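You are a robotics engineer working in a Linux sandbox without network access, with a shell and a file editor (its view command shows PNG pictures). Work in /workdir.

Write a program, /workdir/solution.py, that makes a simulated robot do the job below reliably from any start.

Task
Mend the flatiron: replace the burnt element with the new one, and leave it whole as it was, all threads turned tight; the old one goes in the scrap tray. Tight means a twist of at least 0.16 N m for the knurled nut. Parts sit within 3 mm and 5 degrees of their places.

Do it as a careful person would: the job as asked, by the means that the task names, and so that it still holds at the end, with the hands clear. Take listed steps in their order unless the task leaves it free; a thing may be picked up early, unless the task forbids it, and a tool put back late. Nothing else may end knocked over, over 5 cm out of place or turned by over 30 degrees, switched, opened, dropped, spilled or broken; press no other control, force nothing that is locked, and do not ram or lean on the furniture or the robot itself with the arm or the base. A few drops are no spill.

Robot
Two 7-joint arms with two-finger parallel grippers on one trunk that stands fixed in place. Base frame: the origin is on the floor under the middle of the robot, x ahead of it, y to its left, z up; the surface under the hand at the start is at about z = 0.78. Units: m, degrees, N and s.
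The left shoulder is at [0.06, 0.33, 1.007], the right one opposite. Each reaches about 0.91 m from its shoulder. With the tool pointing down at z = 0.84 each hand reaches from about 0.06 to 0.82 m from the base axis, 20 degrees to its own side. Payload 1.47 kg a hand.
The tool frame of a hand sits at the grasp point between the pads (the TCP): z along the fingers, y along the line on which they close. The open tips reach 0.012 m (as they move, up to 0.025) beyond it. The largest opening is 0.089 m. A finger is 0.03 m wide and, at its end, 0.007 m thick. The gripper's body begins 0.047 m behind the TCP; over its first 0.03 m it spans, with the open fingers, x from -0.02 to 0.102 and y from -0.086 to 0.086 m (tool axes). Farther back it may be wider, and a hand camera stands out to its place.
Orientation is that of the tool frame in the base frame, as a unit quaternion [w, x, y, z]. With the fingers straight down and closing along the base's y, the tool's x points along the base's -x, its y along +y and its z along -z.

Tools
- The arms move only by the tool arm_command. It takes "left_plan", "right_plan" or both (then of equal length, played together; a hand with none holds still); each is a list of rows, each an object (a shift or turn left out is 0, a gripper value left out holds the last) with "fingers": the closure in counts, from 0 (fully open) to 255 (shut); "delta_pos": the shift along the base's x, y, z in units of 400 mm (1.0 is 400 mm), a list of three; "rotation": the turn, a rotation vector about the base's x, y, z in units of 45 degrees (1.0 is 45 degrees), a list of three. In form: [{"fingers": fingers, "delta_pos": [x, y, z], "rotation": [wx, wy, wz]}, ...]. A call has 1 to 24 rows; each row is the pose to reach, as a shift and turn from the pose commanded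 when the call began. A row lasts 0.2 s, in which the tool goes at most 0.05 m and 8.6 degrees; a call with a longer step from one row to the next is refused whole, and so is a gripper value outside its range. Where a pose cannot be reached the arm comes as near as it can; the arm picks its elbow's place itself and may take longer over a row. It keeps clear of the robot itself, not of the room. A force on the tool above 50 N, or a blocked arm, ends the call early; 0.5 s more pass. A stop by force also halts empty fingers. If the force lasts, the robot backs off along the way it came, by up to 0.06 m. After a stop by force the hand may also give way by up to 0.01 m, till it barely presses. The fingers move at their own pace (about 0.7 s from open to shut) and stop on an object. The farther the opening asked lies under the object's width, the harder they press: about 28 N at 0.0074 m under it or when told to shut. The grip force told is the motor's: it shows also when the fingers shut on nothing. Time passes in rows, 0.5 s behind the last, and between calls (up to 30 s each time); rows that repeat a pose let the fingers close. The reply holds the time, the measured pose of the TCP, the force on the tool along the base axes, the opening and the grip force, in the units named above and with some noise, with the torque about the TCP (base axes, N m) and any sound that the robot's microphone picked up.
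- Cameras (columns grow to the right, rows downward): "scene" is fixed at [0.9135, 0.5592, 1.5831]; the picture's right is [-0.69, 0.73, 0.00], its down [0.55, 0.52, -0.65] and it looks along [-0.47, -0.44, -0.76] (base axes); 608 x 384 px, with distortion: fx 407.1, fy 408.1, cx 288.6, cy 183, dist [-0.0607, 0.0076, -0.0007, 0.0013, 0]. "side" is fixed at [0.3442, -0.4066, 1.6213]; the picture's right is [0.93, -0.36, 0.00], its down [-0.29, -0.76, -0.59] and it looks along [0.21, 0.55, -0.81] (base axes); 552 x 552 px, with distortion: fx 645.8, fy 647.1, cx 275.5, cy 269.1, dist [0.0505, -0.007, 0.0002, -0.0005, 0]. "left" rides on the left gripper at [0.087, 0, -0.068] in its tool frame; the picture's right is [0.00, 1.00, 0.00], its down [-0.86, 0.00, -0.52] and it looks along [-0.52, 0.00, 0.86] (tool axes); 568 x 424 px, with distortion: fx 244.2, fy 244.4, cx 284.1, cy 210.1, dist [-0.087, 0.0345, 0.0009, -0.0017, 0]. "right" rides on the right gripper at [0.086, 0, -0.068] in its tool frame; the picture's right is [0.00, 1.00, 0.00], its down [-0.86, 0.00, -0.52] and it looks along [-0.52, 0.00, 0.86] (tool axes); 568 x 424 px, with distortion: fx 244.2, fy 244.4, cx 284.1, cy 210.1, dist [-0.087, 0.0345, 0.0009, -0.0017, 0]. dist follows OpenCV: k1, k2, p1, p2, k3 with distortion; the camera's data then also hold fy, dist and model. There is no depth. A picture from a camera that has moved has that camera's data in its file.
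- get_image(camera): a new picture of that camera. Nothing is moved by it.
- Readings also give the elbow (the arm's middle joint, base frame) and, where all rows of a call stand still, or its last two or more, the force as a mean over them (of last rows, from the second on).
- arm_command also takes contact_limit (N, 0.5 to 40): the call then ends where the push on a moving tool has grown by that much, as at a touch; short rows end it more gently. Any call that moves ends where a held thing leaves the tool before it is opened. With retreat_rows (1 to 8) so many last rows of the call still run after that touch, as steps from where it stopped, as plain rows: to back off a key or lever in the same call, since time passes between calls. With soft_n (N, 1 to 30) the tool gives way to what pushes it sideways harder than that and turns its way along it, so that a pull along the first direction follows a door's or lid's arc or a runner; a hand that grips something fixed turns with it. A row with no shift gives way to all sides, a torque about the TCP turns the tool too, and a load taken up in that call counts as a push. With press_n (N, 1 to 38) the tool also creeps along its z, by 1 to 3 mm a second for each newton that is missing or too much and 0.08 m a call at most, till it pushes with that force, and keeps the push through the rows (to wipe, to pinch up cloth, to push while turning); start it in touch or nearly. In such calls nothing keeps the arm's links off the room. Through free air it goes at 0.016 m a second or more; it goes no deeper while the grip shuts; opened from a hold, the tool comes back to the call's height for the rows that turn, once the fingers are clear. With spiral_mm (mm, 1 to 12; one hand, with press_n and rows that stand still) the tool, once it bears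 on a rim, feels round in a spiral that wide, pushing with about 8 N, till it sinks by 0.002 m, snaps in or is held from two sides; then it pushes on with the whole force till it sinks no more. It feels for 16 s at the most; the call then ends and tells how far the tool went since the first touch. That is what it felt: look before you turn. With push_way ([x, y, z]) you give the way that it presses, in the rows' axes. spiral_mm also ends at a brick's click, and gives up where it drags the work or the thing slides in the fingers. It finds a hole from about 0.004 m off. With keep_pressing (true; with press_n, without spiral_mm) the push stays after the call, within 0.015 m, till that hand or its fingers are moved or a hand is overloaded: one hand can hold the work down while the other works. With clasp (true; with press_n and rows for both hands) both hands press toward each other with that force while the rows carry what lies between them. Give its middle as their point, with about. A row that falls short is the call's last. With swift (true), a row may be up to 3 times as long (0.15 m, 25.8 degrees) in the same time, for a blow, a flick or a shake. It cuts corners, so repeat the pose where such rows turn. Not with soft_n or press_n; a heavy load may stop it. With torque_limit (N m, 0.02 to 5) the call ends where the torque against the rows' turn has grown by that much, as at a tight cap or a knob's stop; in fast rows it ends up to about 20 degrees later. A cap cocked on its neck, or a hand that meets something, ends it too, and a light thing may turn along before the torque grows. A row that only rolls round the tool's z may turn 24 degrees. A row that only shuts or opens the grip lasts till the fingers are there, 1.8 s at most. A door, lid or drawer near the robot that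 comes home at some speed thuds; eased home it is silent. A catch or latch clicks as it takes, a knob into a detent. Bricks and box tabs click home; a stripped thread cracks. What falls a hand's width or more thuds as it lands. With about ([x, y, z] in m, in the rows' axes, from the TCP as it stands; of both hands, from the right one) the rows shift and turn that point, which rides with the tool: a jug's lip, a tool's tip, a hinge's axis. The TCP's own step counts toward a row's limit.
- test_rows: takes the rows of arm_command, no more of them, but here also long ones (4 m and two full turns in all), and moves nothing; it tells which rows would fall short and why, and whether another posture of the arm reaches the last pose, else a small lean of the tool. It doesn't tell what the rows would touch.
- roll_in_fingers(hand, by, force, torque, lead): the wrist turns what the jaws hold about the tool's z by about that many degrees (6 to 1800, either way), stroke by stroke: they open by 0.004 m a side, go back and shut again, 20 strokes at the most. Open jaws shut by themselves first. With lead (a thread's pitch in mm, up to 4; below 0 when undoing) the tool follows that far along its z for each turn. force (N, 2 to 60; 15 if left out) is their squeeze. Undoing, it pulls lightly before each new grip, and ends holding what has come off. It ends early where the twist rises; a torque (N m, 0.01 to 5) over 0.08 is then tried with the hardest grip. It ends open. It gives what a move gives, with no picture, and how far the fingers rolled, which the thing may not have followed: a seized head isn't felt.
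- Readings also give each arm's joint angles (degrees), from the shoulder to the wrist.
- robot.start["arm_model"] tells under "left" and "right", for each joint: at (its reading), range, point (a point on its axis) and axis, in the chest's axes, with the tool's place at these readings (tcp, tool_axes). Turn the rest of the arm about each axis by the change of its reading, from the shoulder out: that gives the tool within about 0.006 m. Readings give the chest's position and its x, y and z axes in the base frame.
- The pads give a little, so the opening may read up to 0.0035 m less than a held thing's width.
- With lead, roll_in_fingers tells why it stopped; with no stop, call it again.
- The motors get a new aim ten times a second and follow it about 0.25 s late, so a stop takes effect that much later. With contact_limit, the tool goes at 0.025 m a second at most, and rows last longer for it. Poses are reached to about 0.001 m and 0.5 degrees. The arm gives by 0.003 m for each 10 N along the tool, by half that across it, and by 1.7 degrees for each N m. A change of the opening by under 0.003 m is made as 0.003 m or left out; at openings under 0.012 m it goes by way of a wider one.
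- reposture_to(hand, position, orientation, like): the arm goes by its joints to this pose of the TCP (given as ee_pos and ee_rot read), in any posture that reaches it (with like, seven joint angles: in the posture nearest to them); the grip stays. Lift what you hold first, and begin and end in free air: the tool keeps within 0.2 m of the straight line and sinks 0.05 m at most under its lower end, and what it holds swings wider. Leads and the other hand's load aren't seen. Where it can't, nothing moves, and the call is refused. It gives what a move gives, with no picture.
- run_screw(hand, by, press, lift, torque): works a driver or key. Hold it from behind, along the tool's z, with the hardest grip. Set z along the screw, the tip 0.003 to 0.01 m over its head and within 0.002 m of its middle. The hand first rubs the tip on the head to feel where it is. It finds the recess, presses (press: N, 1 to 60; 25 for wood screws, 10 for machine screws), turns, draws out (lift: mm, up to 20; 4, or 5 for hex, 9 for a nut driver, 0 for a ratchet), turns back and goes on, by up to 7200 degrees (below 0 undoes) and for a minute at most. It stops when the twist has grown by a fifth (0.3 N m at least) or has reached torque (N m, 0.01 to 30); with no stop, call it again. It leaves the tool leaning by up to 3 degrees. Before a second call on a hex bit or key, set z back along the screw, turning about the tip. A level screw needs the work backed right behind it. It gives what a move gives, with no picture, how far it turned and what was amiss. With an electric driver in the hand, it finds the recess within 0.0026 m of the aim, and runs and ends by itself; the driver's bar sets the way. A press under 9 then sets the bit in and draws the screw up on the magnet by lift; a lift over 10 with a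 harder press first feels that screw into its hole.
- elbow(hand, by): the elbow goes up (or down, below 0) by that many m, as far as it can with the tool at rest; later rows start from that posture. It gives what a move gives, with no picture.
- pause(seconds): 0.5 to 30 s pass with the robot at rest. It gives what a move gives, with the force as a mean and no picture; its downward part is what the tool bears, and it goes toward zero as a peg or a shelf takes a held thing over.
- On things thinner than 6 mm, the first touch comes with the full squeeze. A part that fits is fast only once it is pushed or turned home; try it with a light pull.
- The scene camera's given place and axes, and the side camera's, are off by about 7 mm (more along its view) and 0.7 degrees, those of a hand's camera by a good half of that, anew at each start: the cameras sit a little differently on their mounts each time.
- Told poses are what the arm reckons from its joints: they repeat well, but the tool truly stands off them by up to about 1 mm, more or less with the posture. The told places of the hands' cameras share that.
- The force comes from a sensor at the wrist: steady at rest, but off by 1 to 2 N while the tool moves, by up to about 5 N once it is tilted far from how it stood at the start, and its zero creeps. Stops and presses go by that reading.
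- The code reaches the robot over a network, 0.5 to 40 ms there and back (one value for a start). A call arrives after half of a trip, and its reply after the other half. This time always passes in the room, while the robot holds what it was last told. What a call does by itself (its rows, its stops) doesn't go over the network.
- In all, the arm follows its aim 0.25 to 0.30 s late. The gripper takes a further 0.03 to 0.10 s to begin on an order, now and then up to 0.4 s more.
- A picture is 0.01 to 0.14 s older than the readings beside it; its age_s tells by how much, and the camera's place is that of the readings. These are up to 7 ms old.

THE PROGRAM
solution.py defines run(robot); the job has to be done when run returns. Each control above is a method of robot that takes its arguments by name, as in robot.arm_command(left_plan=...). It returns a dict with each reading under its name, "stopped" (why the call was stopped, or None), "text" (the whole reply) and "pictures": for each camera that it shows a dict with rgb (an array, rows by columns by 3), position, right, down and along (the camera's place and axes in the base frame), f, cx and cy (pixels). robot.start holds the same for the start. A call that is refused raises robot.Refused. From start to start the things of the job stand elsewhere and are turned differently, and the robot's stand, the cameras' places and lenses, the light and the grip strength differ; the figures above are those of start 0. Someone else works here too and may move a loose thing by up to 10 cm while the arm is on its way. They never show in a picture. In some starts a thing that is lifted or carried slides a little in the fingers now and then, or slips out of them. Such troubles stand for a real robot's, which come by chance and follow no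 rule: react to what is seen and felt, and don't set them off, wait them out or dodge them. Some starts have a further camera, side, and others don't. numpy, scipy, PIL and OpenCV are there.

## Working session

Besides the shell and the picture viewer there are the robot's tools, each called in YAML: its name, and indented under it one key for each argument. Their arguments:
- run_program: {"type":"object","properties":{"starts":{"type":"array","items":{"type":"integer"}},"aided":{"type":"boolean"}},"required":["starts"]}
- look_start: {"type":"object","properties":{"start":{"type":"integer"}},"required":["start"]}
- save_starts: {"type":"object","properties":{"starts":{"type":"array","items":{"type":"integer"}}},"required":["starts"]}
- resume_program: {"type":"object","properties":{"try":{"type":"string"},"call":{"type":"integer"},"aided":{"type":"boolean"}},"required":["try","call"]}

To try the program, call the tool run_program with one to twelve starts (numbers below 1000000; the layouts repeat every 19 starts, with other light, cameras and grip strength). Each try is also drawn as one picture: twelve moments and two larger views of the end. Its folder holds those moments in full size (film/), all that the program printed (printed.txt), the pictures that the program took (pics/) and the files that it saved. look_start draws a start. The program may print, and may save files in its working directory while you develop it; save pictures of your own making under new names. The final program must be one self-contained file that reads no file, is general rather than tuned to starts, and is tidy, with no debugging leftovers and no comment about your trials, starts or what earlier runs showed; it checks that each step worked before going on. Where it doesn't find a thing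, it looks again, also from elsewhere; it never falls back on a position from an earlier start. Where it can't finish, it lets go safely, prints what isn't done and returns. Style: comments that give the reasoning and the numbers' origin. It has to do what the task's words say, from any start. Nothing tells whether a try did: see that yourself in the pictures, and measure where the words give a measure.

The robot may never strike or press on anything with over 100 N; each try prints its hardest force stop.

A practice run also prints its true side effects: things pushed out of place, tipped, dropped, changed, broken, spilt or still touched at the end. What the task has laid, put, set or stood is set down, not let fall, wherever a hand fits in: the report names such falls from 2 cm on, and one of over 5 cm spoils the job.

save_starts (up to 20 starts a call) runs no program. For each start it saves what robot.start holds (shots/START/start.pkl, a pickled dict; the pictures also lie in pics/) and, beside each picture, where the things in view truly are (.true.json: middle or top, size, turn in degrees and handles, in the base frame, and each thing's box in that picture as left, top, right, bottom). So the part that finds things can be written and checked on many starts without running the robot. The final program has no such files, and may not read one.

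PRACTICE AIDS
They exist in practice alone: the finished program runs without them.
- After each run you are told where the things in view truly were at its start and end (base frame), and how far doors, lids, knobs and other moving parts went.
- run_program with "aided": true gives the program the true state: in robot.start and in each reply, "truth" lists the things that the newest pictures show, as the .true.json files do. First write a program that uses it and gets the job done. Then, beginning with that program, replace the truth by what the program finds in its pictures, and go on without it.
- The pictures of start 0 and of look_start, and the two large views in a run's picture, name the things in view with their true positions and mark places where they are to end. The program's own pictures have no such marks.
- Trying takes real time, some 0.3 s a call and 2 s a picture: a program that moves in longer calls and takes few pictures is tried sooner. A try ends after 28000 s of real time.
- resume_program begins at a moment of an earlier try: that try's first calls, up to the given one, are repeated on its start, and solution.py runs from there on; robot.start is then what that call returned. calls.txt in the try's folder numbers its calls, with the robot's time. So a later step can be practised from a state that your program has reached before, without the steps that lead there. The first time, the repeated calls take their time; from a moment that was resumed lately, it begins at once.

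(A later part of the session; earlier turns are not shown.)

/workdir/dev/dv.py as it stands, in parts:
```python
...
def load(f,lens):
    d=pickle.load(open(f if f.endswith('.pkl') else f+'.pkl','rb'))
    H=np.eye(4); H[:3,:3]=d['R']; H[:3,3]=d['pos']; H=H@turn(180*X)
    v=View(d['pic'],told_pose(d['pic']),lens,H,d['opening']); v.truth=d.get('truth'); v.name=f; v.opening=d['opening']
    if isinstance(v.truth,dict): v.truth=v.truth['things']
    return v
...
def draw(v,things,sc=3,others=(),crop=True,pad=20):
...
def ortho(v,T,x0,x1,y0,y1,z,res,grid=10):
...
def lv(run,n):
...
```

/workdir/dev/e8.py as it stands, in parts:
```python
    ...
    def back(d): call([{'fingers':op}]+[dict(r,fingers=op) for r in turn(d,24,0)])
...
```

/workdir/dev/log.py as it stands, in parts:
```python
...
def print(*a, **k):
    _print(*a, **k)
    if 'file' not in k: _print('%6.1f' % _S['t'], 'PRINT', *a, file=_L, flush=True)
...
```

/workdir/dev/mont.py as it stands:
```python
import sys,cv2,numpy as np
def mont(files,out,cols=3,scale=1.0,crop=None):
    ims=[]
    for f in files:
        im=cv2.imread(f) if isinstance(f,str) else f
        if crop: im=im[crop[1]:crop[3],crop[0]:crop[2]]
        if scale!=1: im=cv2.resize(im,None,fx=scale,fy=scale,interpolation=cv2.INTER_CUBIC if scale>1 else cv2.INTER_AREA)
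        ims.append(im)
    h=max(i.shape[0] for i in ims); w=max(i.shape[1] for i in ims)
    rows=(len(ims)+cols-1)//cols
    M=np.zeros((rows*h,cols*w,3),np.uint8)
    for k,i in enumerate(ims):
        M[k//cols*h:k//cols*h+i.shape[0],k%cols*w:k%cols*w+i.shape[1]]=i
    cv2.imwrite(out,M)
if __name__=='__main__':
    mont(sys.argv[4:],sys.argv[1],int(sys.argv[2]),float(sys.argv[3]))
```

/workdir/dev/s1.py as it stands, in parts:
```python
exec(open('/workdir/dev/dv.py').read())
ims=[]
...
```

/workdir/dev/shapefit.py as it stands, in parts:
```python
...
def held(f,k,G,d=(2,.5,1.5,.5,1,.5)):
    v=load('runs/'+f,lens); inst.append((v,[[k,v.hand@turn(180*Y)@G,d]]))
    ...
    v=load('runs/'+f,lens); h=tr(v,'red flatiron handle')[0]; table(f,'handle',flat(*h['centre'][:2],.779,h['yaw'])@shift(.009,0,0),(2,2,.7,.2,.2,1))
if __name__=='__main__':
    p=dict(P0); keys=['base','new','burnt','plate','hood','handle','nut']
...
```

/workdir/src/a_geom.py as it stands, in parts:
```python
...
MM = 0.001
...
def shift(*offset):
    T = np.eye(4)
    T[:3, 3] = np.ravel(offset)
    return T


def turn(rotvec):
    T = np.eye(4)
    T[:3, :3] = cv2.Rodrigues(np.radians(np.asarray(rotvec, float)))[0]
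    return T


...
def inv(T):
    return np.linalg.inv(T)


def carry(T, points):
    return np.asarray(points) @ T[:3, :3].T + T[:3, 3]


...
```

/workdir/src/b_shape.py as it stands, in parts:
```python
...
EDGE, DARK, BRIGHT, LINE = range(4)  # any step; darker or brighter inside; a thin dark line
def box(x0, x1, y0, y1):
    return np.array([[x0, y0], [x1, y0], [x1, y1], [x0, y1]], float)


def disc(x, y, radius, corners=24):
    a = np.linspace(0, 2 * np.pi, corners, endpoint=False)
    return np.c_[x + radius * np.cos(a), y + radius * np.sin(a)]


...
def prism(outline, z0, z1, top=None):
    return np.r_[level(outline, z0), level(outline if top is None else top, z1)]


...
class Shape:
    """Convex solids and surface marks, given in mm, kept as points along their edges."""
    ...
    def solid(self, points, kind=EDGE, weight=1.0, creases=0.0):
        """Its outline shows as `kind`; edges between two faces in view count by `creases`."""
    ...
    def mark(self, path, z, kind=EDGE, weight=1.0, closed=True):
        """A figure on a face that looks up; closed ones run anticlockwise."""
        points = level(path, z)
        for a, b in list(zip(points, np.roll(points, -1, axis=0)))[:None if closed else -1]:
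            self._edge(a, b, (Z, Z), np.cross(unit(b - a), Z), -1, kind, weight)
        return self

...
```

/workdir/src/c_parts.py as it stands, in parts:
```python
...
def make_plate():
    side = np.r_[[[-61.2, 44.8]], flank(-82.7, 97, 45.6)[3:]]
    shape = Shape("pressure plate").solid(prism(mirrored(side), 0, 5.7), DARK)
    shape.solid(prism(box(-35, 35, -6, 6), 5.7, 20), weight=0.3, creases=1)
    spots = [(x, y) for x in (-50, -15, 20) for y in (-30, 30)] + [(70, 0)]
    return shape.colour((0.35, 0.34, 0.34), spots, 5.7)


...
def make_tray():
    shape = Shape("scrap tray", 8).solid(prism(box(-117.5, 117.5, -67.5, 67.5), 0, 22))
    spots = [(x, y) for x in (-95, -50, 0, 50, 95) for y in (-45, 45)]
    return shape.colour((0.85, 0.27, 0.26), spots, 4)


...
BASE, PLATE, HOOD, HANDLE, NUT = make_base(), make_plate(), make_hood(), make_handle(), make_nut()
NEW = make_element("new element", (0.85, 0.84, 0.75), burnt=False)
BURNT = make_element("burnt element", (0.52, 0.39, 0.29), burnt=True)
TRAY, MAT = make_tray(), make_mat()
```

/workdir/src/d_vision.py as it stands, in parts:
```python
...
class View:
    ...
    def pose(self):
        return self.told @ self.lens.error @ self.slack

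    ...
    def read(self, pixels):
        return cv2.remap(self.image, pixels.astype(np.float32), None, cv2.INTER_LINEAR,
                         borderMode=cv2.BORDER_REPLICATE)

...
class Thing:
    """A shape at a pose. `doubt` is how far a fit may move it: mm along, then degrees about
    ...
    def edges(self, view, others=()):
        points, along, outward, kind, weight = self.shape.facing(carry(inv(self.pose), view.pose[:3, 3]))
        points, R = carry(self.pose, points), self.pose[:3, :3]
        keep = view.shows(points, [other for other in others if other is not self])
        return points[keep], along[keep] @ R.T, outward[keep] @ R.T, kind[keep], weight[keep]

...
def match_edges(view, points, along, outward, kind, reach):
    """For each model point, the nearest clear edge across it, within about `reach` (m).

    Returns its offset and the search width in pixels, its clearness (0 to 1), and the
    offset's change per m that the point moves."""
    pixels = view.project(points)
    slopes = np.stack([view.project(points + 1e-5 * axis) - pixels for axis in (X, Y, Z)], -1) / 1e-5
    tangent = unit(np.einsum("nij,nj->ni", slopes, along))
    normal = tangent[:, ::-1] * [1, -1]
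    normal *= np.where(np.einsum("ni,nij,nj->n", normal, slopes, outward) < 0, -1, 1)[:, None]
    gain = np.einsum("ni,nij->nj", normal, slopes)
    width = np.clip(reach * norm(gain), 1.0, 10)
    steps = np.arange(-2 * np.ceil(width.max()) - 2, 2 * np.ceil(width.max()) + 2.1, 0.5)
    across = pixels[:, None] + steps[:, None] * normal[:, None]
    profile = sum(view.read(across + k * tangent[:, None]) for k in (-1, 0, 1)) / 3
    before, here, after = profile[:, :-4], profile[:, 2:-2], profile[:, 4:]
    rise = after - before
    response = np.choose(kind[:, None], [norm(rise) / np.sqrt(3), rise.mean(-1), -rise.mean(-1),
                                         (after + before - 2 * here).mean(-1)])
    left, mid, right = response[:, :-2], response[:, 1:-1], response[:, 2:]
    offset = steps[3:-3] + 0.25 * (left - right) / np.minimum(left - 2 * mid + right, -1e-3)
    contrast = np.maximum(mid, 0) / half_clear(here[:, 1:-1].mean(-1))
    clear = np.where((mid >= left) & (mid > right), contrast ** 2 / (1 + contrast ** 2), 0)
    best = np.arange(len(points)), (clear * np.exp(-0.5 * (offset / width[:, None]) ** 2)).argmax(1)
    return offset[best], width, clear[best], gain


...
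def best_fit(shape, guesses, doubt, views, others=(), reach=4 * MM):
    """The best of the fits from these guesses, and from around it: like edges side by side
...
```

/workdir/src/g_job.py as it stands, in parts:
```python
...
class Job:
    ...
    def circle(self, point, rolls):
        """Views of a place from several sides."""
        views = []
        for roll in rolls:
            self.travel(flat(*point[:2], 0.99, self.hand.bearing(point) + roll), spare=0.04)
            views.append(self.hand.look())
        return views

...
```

```bash
cd /workdir && cat > dev/shapefit2.py <<'E'
exec(open('/workdir/dev/dv.py').read())
from scipy.spatial import cKDTree
import re
U=[0,0.03,0.12,0.24,0.36,0.48,0.60,0.72,0.86,1.0]
P0=dict(v0=.802,v1=.914,v2=.983,v3=1.0,v4=.978,v5=.926,v6=.818,v7=.653,v8=.39,v9=.034,
 b_h=-89.5,b_n=109.5,b_w=54,e_h=-83,e_n=99.5,e_w=47,p_h=-82.7,p_n=97,p_w=45.6,p_c=-61.2,h_h=-86,h_n=106,h_w=50.5,hb_h=-89,hb_n=109,hb_w=53.5,
 st_r=2.5,st_z=118.5,bl0=-80.7,bl1=-66.2,blw=17,blz=16,tx=-73.8,ty=9,tr=3,e_r=3.3,p_r=3.5,h_r=3.5,rib=35,ribw=6,ribz=20,p_z=5.7,dial=18.9,dial_x=0.4,
 post=13,bar0=50,bar1=69,barw=11.5,barc=2.6,pl0=-81,plw=11.6,plz0=15,plz1=37.6,pin0=-89.7,piny=6,pinz=26.4,pinr=2,ha_r=3.5,ha_z=69,ha_o=4.6,nut=13,nut_r=3.8,
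 s0=-59.1,sp=5.53,s_sl=0.06,s_in=9,s_m=5.5)
def side(p,h,n,w): return np.c_[h+(n-h)*np.array(U),w*np.array([p['v%d'%i] for i in range(len(U))])]
both=mirrored
def build(k,p):
    if k=='base':
        S=Shape(k).solid(prism(both(side(p,p['b_h'],p['b_n'],p['b_w'])),0,8),creases=1)
        for x in (-50,50): S.solid(prism(disc(x,0,p['st_r'],12),8,p['st_z']),weight=.4)
    if 'element' in k:
        s=side(p,p['e_h'],p['e_n'],p['e_w'])
        S=Shape(k).solid(prism(both(s),0,2.5)).solid(prism(box(p['bl0'],p['bl1'],-p['blw'],p['blw']),2.5,p['blz']),creases=1)
        for x in (-50,50): S.mark(disc(x,0,p['e_r'],12),2.5,DARK,3)
        for y in (-1,1):
            S.mark(disc(p['tx'],y*p['ty'],p['tr'],8),p['blz']+.5)
            for i in range(25):
                x=p['s0']+p['sp']*i; w=np.interp(x,*s.T)-p['s_m']
                if 'new' in k or y>0 or not -12<x<22:
                    S.mark([[x+p['s_sl']*(w-p['s_in'])*.5,y*p['s_in']],[x-p['s_sl']*(w-p['s_in'])*.5,y*w]],2.5,LINE,0.25,closed=False)
    if 'plate' in k:
        s=side(p,p['p_h'],p['p_n'],p['p_w']); s=np.r_[[[p['p_c'],np.interp(p['p_c'],*s.T)]],s[3:]]
        S=Shape(k).solid(prism(both(s),0,p['p_z']),DARK).solid(prism(box(-p['rib'],p['rib'],-p['ribw'],p['ribw']),p['p_z'],p['ribz']),weight=.3,creases=1)
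        for x in (-50,50): S.mark(disc(x,0,p['p_r'],12),p['p_z'],EDGE,2)
    if k=='hood':
        S=Shape(k).solid(prism(both(side(p,p['hb_h'],p['hb_n'],p['hb_w'])),0,26,both(side(p,p['h_h'],p['h_n'],p['h_w']))),weight=.5,creases=2)
        S.solid(prism(disc(p['dial_x'],0,p['dial']),26,40),DARK)
        for x in (-50,50): S.mark(disc(x,0,p['h_r'],12),26,EDGE,2)
    if k=='handle':
        S=Shape(k,3); c=p['barc']
        for x in (-50,50): S.solid(prism(disc(x,0,p['post']),0,70),creases=1).mark(disc(x,0,p['ha_o'],12),70,DARK,2)
        S.solid(np.r_[prism(box(-45,45,-p['barw'],p['barw']),p['bar0']+c,p['bar1']-c),prism(box(-45,45,c-p['barw'],p['barw']-c),p['bar0'],p['bar1'])])
        S.solid(prism(box(p['pl0'],-55,-p['plw'],p['plw']),p['plz0'],p['plz1']))
        for y in (-1,1): S.solid(prism(disc(y*p['piny'],p['pinz'],p['pinr'],8),p['pin0'],-78)[:,[2,0,1]])
    if k=='nut':
        S=Shape(k,2).solid(prism(disc(0,0,p['nut']),0,12),creases=1).mark(disc(0,0,p['nut_r'],12),12,EDGE,1.5)
    return S
def gather(runs):
  inst=[]
  for run in runs:
    L=open('/workdir/runs/%s/log.txt'%run).read(); cnt={}
    for m in re.finditer(r'FIT ([a-z ]+) \[(\d+)\] g1 score ([\d.]+) .*?\(([-\d.]+) ([-\d.]+) ([-\d.]+) \| ([-\d.]+) ([-\d.]+) ([-\d.]+)\)',L):
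        k,n=m.group(1),int(m.group(2)); x=[float(a) for a in m.groups()[3:]]; T=shift(np.array(x[:3])*MM); T[:3,:3]=Rotation.from_euler('ZYX',x[3:],degrees=True).as_matrix()
        if k=='scrap tray' or float(m.group(3))<.45: continue
        v=lv(run,n); held=bool(v.d['held']) and v.d['held'][0]==k
        if k=='iron' and v.d['held']: continue
        key=(k,held,len(v.d['stack']) if k=='iron' else 0); cnt[key]=cnt.get(key,0)+1
        if cnt[key]>3: continue
        if k=='iron':
            names=[a for a,_ in v.d['stack']]; st=v.d['stack'][names.index('hood') if 'hood' in names else 0:]
            E=[['base',T,(1.5,1.5,.3,.1,.1,.5)]]+[[a,T@s,(1.5,1.5,.3,.1,.1,.5*(a!='nut'))] for a,s in st]
        else: E=[[k,T,(2,.5,1.5,.5,1.5,.5*(k!='nut')) if held else (2,2,2,2,2,1) if 'element' in k else (2,2,.4,.1,.1,1*(k!='nut'))]]
        v.name='%s %d %s'%(run,n,key); inst.append((v,E))
  return inst
if __name__=='__main__':
    inst=gather(sys.argv[1:]); print(len(inst))
    p=dict(P0); keys=['base','new element','burnt element','pressure plate','hood','handle','nut']
    names=[n for n in p if n not in('v3','b_w0')]; sig=np.array([.03 if n[0]=='v' or n=='s_sl' else .1 if n=='sp' else 1 for n in names])
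    prior=[[e[1].copy() for e in T] for v,T in inst]
    for it,reach in enumerate([1.5,1.2,1,.7,.5,.4,.4]):
        S={k:build(k,p) for k in keys}; D={}
        for k in keys:
            D[k]=np.zeros((len(S[k].samples),3,len(names)))
            for j,n in enumerate(names):
                q=dict(p); q[n]+=sig[j]*2e-3; s2=build(k,q).samples
                if len(s2)==len(S[k].samples) and np.array_equal(s2,S[k].samples): continue
                d,ix=cKDTree(s2[:,:3]).query(S[k].samples[:,:3]); D[k][:,:,j]=np.where((d<5e-5)[:,None],(s2[ix,:3]-S[k].samples[:,:3])/2e-3,0)
        N=np.eye(len(names))*4; b=-4*np.array([p[n]-P0[n] for n in names])/sig; back=[]; sc={}
        for (v,T),pr in zip(inst,prior):
            th=[Thing(S[k],P_) for k,P_,d in T]
            for e,t,p0 in zip(T,th,pr):
                pts,al,ou,ki,w=t.edges(v,th)
                if len(pts)<5: continue
                off,win,cl,g=match_edges(v,pts,al,ou,ki,reach*MM)
                ix=cKDTree(S[e[0]].samples[:,:3]).query(carry(inv(t.pose),pts))[1]; R=t.pose[:3,:3]
                A=np.einsum('ni,nij->nj',g@R,D[e[0]][ix])*(it>0); scl=np.array(e[2])*[MM,MM,MM,*np.radians([1,1,1])]
                B=np.c_[g@R,np.cross(pts-t.pose[:3,3],g)@R]*scl
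                dT=inv(p0)@t.pose; mv=np.r_[dT[:3,3],Rotation.from_matrix(dT[:3,:3]).as_rotvec()]/np.maximum(scl,1e-9)*(scl>0)
                tw=w*cl/(1+(off/(.7*win))**2)**2/win**2
                BB=np.eye(6)+B.T@(B*tw[:,None]); BA=B.T@(A*tw[:,None]); Bb=B.T@(off*tw)-mv
                N+=A.T@(A*tw[:,None])-BA.T@np.linalg.solve(BB,BA); b+=A.T@(off*tw)-BA.T@np.linalg.solve(BB,Bb)
                back.append((e,BB,BA,Bb,scl)); sc.setdefault(e[0],[]).append((w*cl*np.exp(-.5*off**2)).sum()/w.sum())
        st=np.linalg.solve(N,b)
        for j,n in enumerate(names): p[n]+=st[j]*sig[j]
        for e,BB,BA,Bb,scl in back:
            s=np.linalg.solve(BB,Bb-BA@st)*scl; e[1]=e[1]@shift(s[:3])@turn(np.degrees(s[3:]))
        print(it,{k:round(float(np.mean(x)),3) for k,x in sc.items()},flush=True)
    print(', '.join('%s=%.3f'%(n,p[n]) for n in names))
    pickle.dump(p,open('v/params2.pkl','wb')); S={k:build(k,p) for k in keys}
    for i,((v,T),pr) in enumerate(zip(inst,prior)):
        th=[Thing(S[k],P_) for k,P_,d in T]; im=draw(v,th,4,pad=6); s=900/im.shape[0]; cv2.imwrite('v/i%03d.png'%i,cv2.resize(im,None,fx=s,fy=s,interpolation=cv2.INTER_AREA))
        if 'start0' in v.name or 'start1 ' in v.name: print(i,v.name[4:],*[e[0][:4]+str(((inv(p0)@e[1])[:3,3]*1000).round(1)) for e,p0 in zip(T,pr)])
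E
time python3 dev/shapefit2.py 013_start0 013_start1 013_start10 013_start13 | cut -c1-1200 | head -70
```

```text
166
0 {'base': 0.61, 'hood': 0.607, 'handle': 0.569, 'nut': 0.617, 'burnt element': 0.614, 'pressure plate': 0.627, 'new element': 0.629}
1 {'base': 0.643, 'hood': 0.624, 'handle': 0.601, 'nut': 0.629, 'burnt element': 0.626, 'pressure plate': 0.647, 'new element': 0.638}
2 {'base': 0.65, 'hood': 0.661, 'handle': 0.622, 'nut': 0.652, 'burnt element': 0.638, 'pressure plate': 0.668, 'new element': 0.653}
3 {'base': 0.648, 'hood': 0.668, 'handle': 0.631, 'nut': 0.656, 'burnt element': 0.639, 'pressure plate': 0.675, 'new element': 0.657}
4 {'base': 0.656, 'hood': 0.667, 'handle': 0.634, 'nut': 0.657, 'burnt element': 0.64, 'pressure plate': 0.679, 'new element': 0.659}
5 {'base': 0.663, 'hood': 0.666, 'handle': 0.635, 'nut': 0.658, 'burnt element': 0.641, 'pressure plate': 0.681, 'new element': 0.66}
6 {'base': 0.664, 'hood': 0.666, 'handle': 0.636, 'nut': 0.658, 'burnt element': 0.642, 'pressure plate': 0.682, 'new element': 0.661}
v0=0.833, v1=0.925, v2=0.981, v4=0.975, v5=0.924, v6=0.817, v7=0.648, v8=0.382, v9=0.017, b_h=-89.042, b_n=110.265, b_w=54.006, e_h=-83.148, e_n=99.126, e_w=47.123, p_h=-82.760, p_n=97.566, p_w=45.241, p_c=-61.173, h_h=-85.889, h_n=107.186, h_w=50.506, hb_h=-88.820, hb_n=108.542, hb_w=54.332, st_r=2.639, st_z=118.238, bl0=-80.835, bl1=-66.178, blw=16.683, blz=16.051, tx=-73.998, ty=8.992, tr=3.022, e_r=3.218, p_r=3.664, h_r=3.345, rib=34.404, ribw=6.295, ribz=20.124, p_z=5.573, dial=18.960, dial_x=0.342, post=12.881, bar0=50.000, bar1=68.810, barw=11.271, barc=2.790, pl0=-81.000, plw=11.600, plz0=15.000, plz1=37.600, pin0=-89.700, piny=6.000, pinz=26.400, pinr=2.000, ha_r=3.500, ha_z=69.000, ha_o=4.976, nut=13.220, nut_r=3.763, s0=-59.201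, sp=5.523, s_sl=0.060, s_in=8.997, s_m=5.503
0 start0 8 ('iron', False, 6) base[-0.7  0.1 -0. ] hood[ 0.1 -0.1 -0. ] hand[ 0.3 -0.1 -0. ] nut[0.2 0.  0. ] nut[0.2 0.1 0. ]
1 start0 9 ('iron', False, 6) base[-0.8  0.1 -0. ] hood[ 0.1 -0.  -0. ] hand[ 0.4 -0.  -0. ] nut[0.1 0.1 0. ] nut[0.3 0.  0.1]
2 start0 10 ('nut', True, 0) nut[-0.8  0.  -0.9]
3 start0 11 ('nut', False, 0) nut[ 0.   0.  -0.1]
4 start0 12 ('iron', False, 5) base[-0.5  0.1 -0. ] hood[ 0.2 -0.2  0.1] hand[ 0.3 -0.1  0.1] nut[ 0.2  0.1 -0. ]
5 start0 13 ('nut', True, 0) nut[-0.9  0.1 -0.9]
6 start0 14 ('nut', False, 0) nut[ 0. -0. -0.]
7 start0 15 ('iron', False, 4) base[-0.2  0.1 -0. ] hood[ 0.6 -0.1  0. ] hand[0.8 0.  0.1]
8 start0 16 ('handle', True, 0) hand[-0.3 -0.  -0. ]
9 start0 17 ('handle', False, 0) hand[-0.3 -0.  -0.1]
10 start0 18 ('iron', False, 3) base[-0.7 -0.3 -0. ] hood[0.6 0.1 0.1]
11 start0 19 ('hood', True, 0) hood[0.2 0.  0.2]
12 start0 20 ('hood', False, 0) hood[ 0.3 -0.1  0.1]
13 start0 21 ('iron', False, 2) base[ 0.2 -0.1  0. ] burn[-0.1  0.2  0. ] pres[ 1.7 -0.2  0.1]
14 start0 22 ('pressure plate', True, 0) pres[ 0.2 -0.1  1.3]
15 start0 23 ('pressure plate', False, 0) pres[0.1 0.1 0. ]
16 start0 25 ('iron', False, 1) base[ 0.9  0.3 -0. ] burn[ 0.1 -0.1 -0.1]
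17 start0 26 ('burnt element', True, 0) burn[ 0.2  0.  -0.3]
18 start0 27 ('burnt element', False, 0) burn[ 0.1 -0.  -0.2]
19 start0 28 ('iron', False, 0) base[0.5 0.1 0. ]
20 start0 29 ('new element', False, 0) new [0.1 0.  0.1]
21 start0 30 ('new element', True, 0) new [0.2 0.1 0. ]
22 start0 31 ('new element', True, 0) new [ 0.2 -0.   0. ]
23 start0 32 ('new element', True, 0) new [ 0.1  0.1 -0.3]
24 start0 33 ('iron', False, 0) base[0.5 0.  0. ]
25 start0 34 ('new element', False, 0) new [0.1 0.1 0. ]
26 start0 38 ('iron', False, 0) base[0.4 0.  0. ]
27 start0 39 ('new element', False, 0) new [ 0.2 -0.  -0. ]
28 start0 44 ('iron', False, 1) base[ 1.3 -0.1 -0. ] new [0.2 0.1 0.1]
29 start0 45 ('iron', False, 1) base[ 1.3 -0.1  0. ] new [0.1 0.1 0.1]
30 start0 46 ('pressure plate', False, 0) pres[0.3 0.1 0.2]
31 start0 47 ('pressure plate', True, 0) pres[ 0.8 -0.   0.7]
32 start0 48 ('pressure plate', True, 0) pres[ 0.5 -0.   0.9]
33 start0 49 ('iron', False, 2) base[ 1.2 -0.2 -0. ] new [-0.4  0.8 -0.1] pres[ 0.4  0.3 -0.2]
34 start0 50 ('iron', False, 2) base[ 1.1 -0.2  0. ] new [-0.4  0.5 -0.1] pres[ 0.4  0.2 -0.2]
35 start0 51 ('hood', False, 0) hood[ 0.4 -0.1  0.1]
36 start0 52 ('hood', True, 0) hood[-0.3  0.   0.2]
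37 start0 53 ('hood', True, 0) hood[-0.2  0.1 -0.2]
38 start0 54 ('iron', False, 3) base[-1.2 -0.5 -0. ] hood[ 0.6 -0.  -0. ]
39 start0 55 ('iron', False, 3) base[-1.2 -0.3 -0. ] hood[0.6 0.1 0. ]
40 start0 56 ('handle', False, 0) hand[-0.3  0.  -0.1]
41 start0 57 ('handle', True, 0) hand[-0.3  0.1  0.1]
42 start0 58 ('handle', True, 0) hand[-0.2 -0.   0. ]
43 start0 62 ('handle', False, 0) hand[-0.4 -0.  -0. ]
44 start0 65 ('iron', False, 4) base[ 0.1  0.  -0. ] hood[ 0.7 -0.2  0.1] hand[0.3 0.1 0.1]
45 start0 66 ('iron', False, 4) base[-0.   0.1 -0. ] hood[ 0.7 -0.2  0. ] hand[0.2 0.1 0.1]
46 start0 67 ('nut', False, 0) nut[ 0.   0.  -0.1]
47 start0 68 ('nut', True, 0) nut[-0.7  0.1 -0.7]
48 start0 72 ('iron', False, 5) base[-0.2  0.1 -0. ] hood[ 0.6 -0.2  0. ] hand[0.1 0.2 0. ] nut[-0.1 -0.3 -0. ]
49 start0 73 ('iron', False, 5) base[-0.4  0.1 -0. ] hood[ 0.5 -0.2  0. ] hand[0.1 0.1 0. ] nut[ 0.3 -0.3 -0. ]
50 start0 77 ('iron', False, 6) base[0.1 0.1 0. ] hood[ 0.1 -0.1  0. ] hand[ 0.   0.2 -0. ] nut[ 0.1 -0.3 -0. ] nut[ 0.2 -0.1  0. ]
51 start1 8 ('iron', False, 6) base[-0.1 -0.2 -0. ] hood[ 0.3 -0.  -0.1] hand[ 0.7  0.1 -0. ] nut[ 0.5 -0.1 -0. ] nut[-0.1  0.1  0. ]
52 start1 9 ('iron', False, 6) base[-0.6 -0.1 -0. ] hood[ 0.1 -0.   0. ] hand[ 0.9 -0.  -0. ] nut[0.  0.1 0. ] nut[0.2 0.  0. ]
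53 start1 10 ('nut', True, 0) nut[-0.5  0.  -0.5]
54 start1 11 ('nut', False, 0) nut[ 0.  0. -0.]
55 start1 12 ('iron', False, 5) base[ 0.1 -0.2 -0. ] hood[ 0.4 -0.1 -0. ] hand[0.6 0.1 0.2] nut[0.3 0.1 0. ]
56 start1 13 ('nut', True, 0) nut[-0.7 -0.  -0.7]
57 start1 14 ('nut', False, 0) nut[ 0. -0. -0.]
58 start1 15 ('iron', False, 4) base[ 0.2 -0.  -0. ] hood[ 0.7 -0.   0. ] hand[ 1.1 -0.1  0.1]
59 start1 16 ('handle', True, 0) hand[-0.3 -0.  -0. ]
60 start1 17 ('handle', False, 0) hand[-0.3 -0.   0. ]
real	2m20.170s
user	2m28.645s
sys	0m5.058s
```

```bash
cd /workdir && python3 - <<'E'
import cv2,numpy as np
ims=[cv2.imread('v/i%03d.png'%i) for i in (2,41,36,31,38,13)]
ims[0]=cv2.copyMakeBorder(cv2.resize(ims[0],None,fx=.5,fy=.5,interpolation=cv2.INTER_AREA),0,450,0,0,cv2.BORDER_CONSTANT)[:900]
o=np.hstack([i[:900] for i in ims]); print(o.shape); cv2.imwrite('v/h.png',cv2.resize(o,None,fx=2000/o.shape[1],fy=2000/o.shape[1],interpolation=cv2.INTER_AREA))
E
```

```text
(900, 2478, 3)
```

View /workdir/v/h.png

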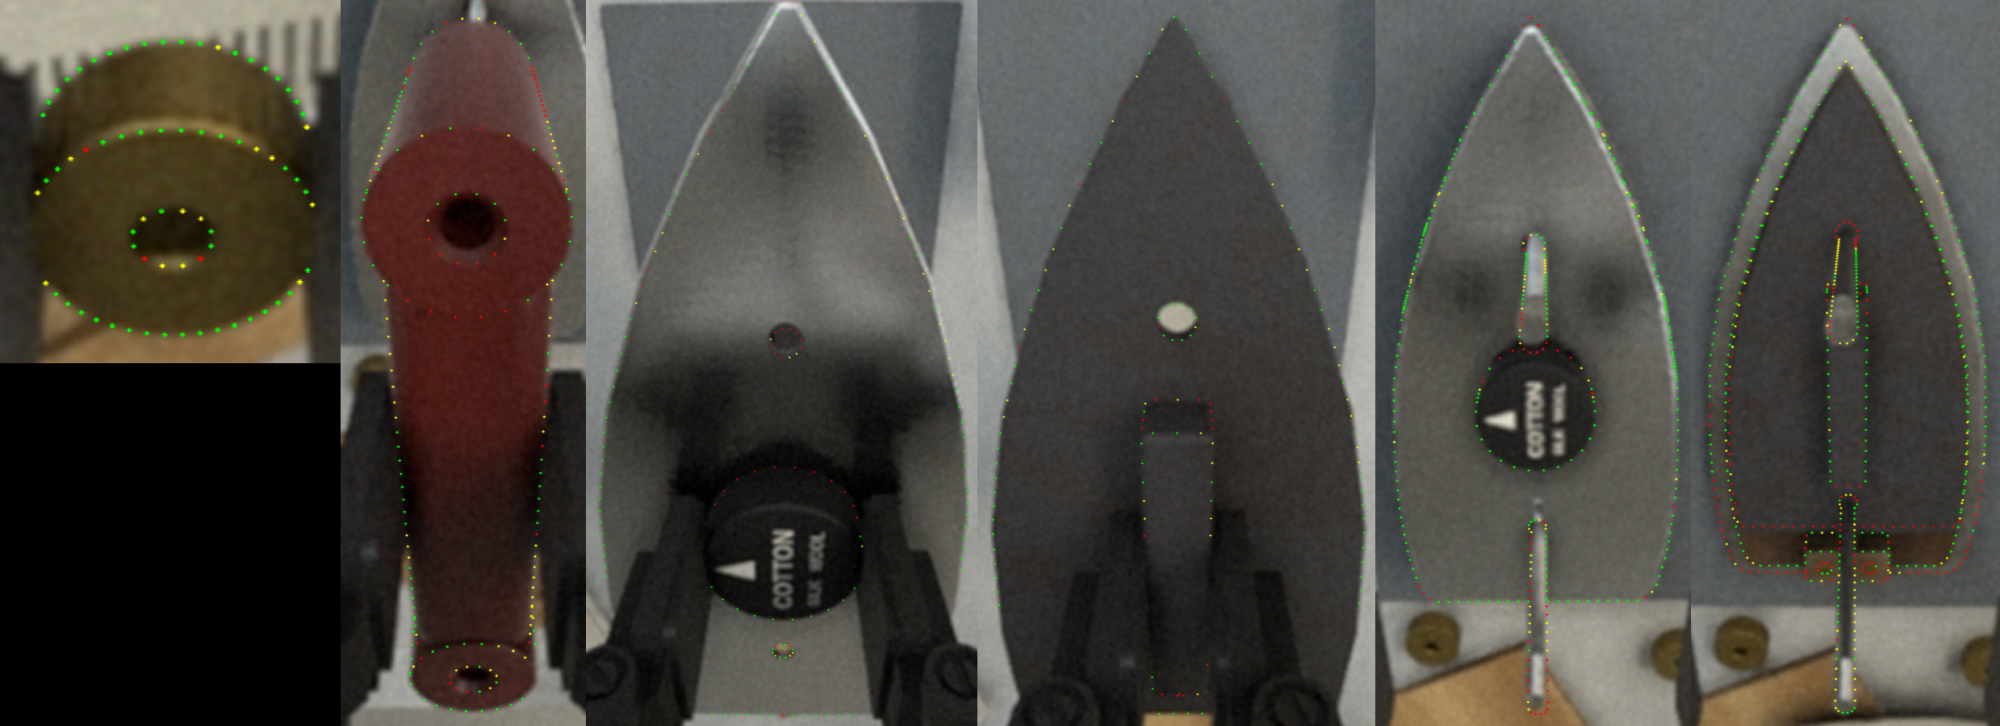

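```bash
cd /workdir && cat > dev/t8.py <<'E'
exec(open('dev/shapefit2.py').read().split("if __name__")[0])
p=pickle.load(open('v/params2.pkl','rb'))
ims=[]
for run,n,k,z in (('013_start1',22,'pressure plate',5.6),('013_start1',19,'hood',26),('013_start13',28,'base',8),('013_start13',29,'new element',2.5)):
    v=lv(run,n); S=build(k,p)
    T=v.iron.pose if k=='base' else v.held.pose if v.held else [a for a in v.aside if a.shape.name==k][0].pose
    t=best_fit(S,[T],(2,2,.3,.1,.1,1) if k=='base' else (2,2,2,1,1,1),[v]); print(k,t.score,[u['size'] for u in v.truth if k in u['name']][:1])
    im=ortho(v,t.pose,-95,115,-5,60,z,.11)
    o={'pressure plate':side(p,p['p_h'],p['p_n'],p['p_w']),'hood':side(p,p['h_h'],p['h_n'],p['h_w']),'base':side(p,p['b_h'],p['b_n'],p['b_w']),'new element':side(p,p['e_h'],p['e_n'],p['e_w'])}[k]
    im=np.clip(im.astype(float)*1.5,0,255).astype(np.uint8)
    for x,y in o: cv2.circle(im,(int((x+95)/.11),int((60-y)/.11)),3,(0,0,255),-1)
    ims.append(im)
cv2.imwrite('v/h.png',cv2.resize(np.vstack(ims),None,fx=.8,fy=.8,interpolation=cv2.INTER_AREA))
E
python3 dev/t8.py
```

```text
Traceback (most recent call last):
  File "/workdir/dev/t8.py", line 7, in <module>
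    t=best_fit(S,[T],(2,2,.3,.1,.1,1) if k=='base' else (2,2,2,1,1,1),[v]); print(k,t.score,[u['size'] for u in v.truth if k in u['name']][:1])
  File "/workdir/src/d_vision.py", line 266, in best_fit
    best = max(map(attempt, guesses), key=merit)
  File "/workdir/src/d_vision.py", line 264, in merit
    return thing.score * (0.5 + thing.tone(views, others)) * thing.seen / (thing.seen + 15)
                                ~~~~~~~~~~^^^^^^^^^^^^^^^
  File "/workdir/src/d_vision.py", line 101, in tone
    colours, points = zip(*self.shape.patches)
    ^^^^^^^^^^^^^^^
ValueError: not enough values to unpack (expected 2, got 0)
```

View /workdir/v/h.png

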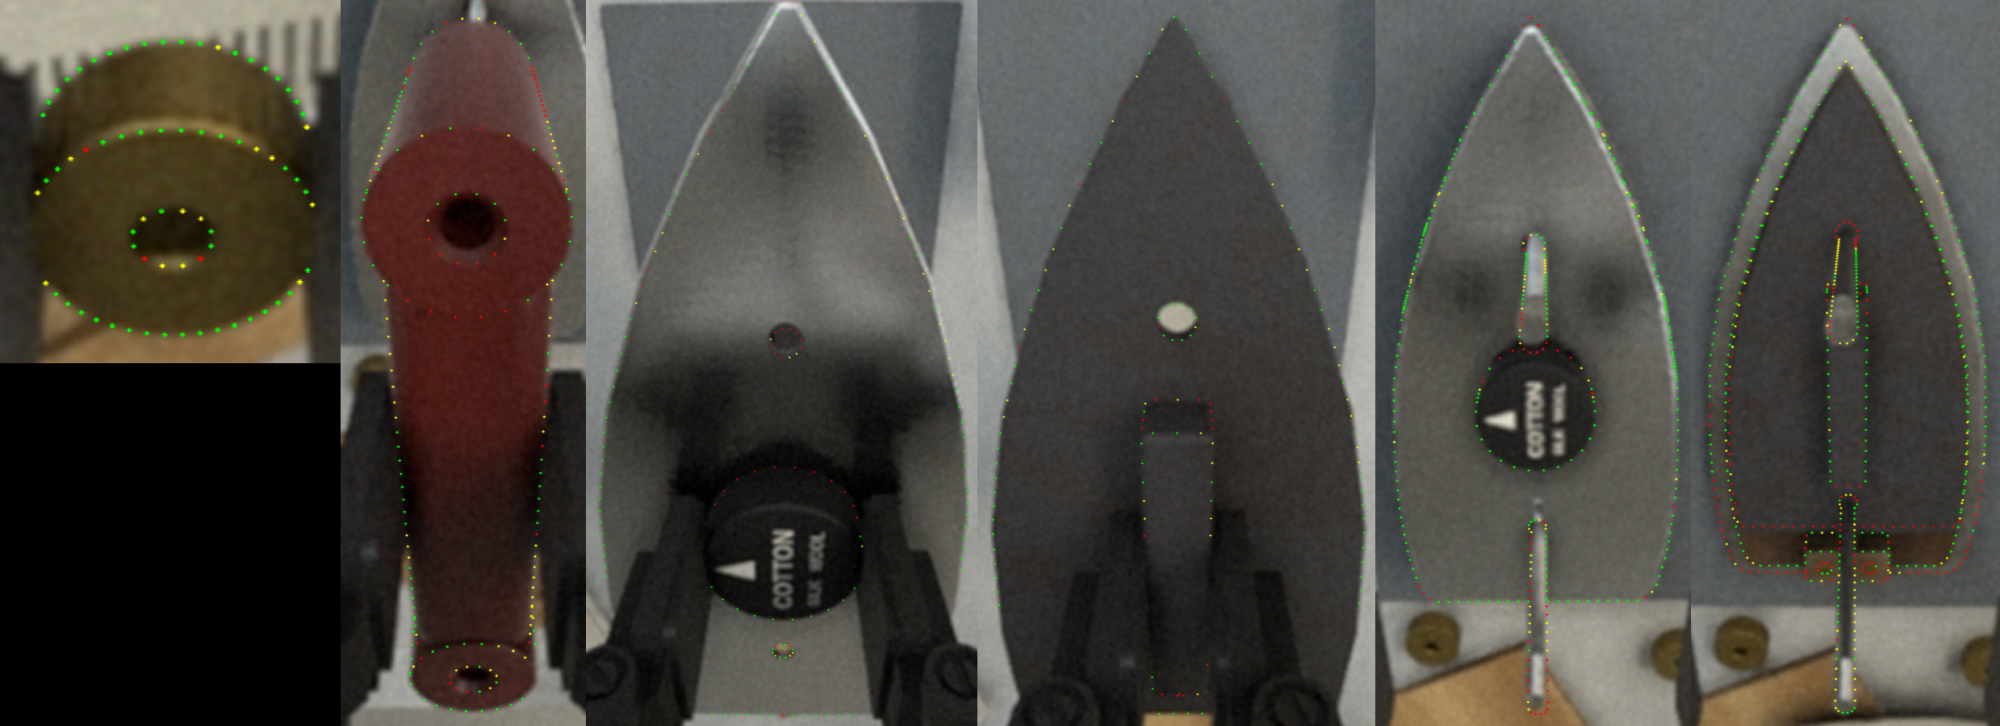

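```bash
cd /workdir && sed -i "s/t=best_fit(S,\[T\],\(.*\),\[v\]); print/t=fit([Thing(S,T,\1)],[v]); print/" dev/t8.py && python3 dev/t8.py
```

```text
pressure plate 0.7343347829364973 [[0.159, 0.09, 0.02]]
hood 0.5527668726309055 [[0.198, 0.107, 0.04]]
base 0.5029290953570302 [[0.199, 0.108, 0.118]]
new element 0.6700522214784174 [[0.183, 0.094, 0.016]]
```

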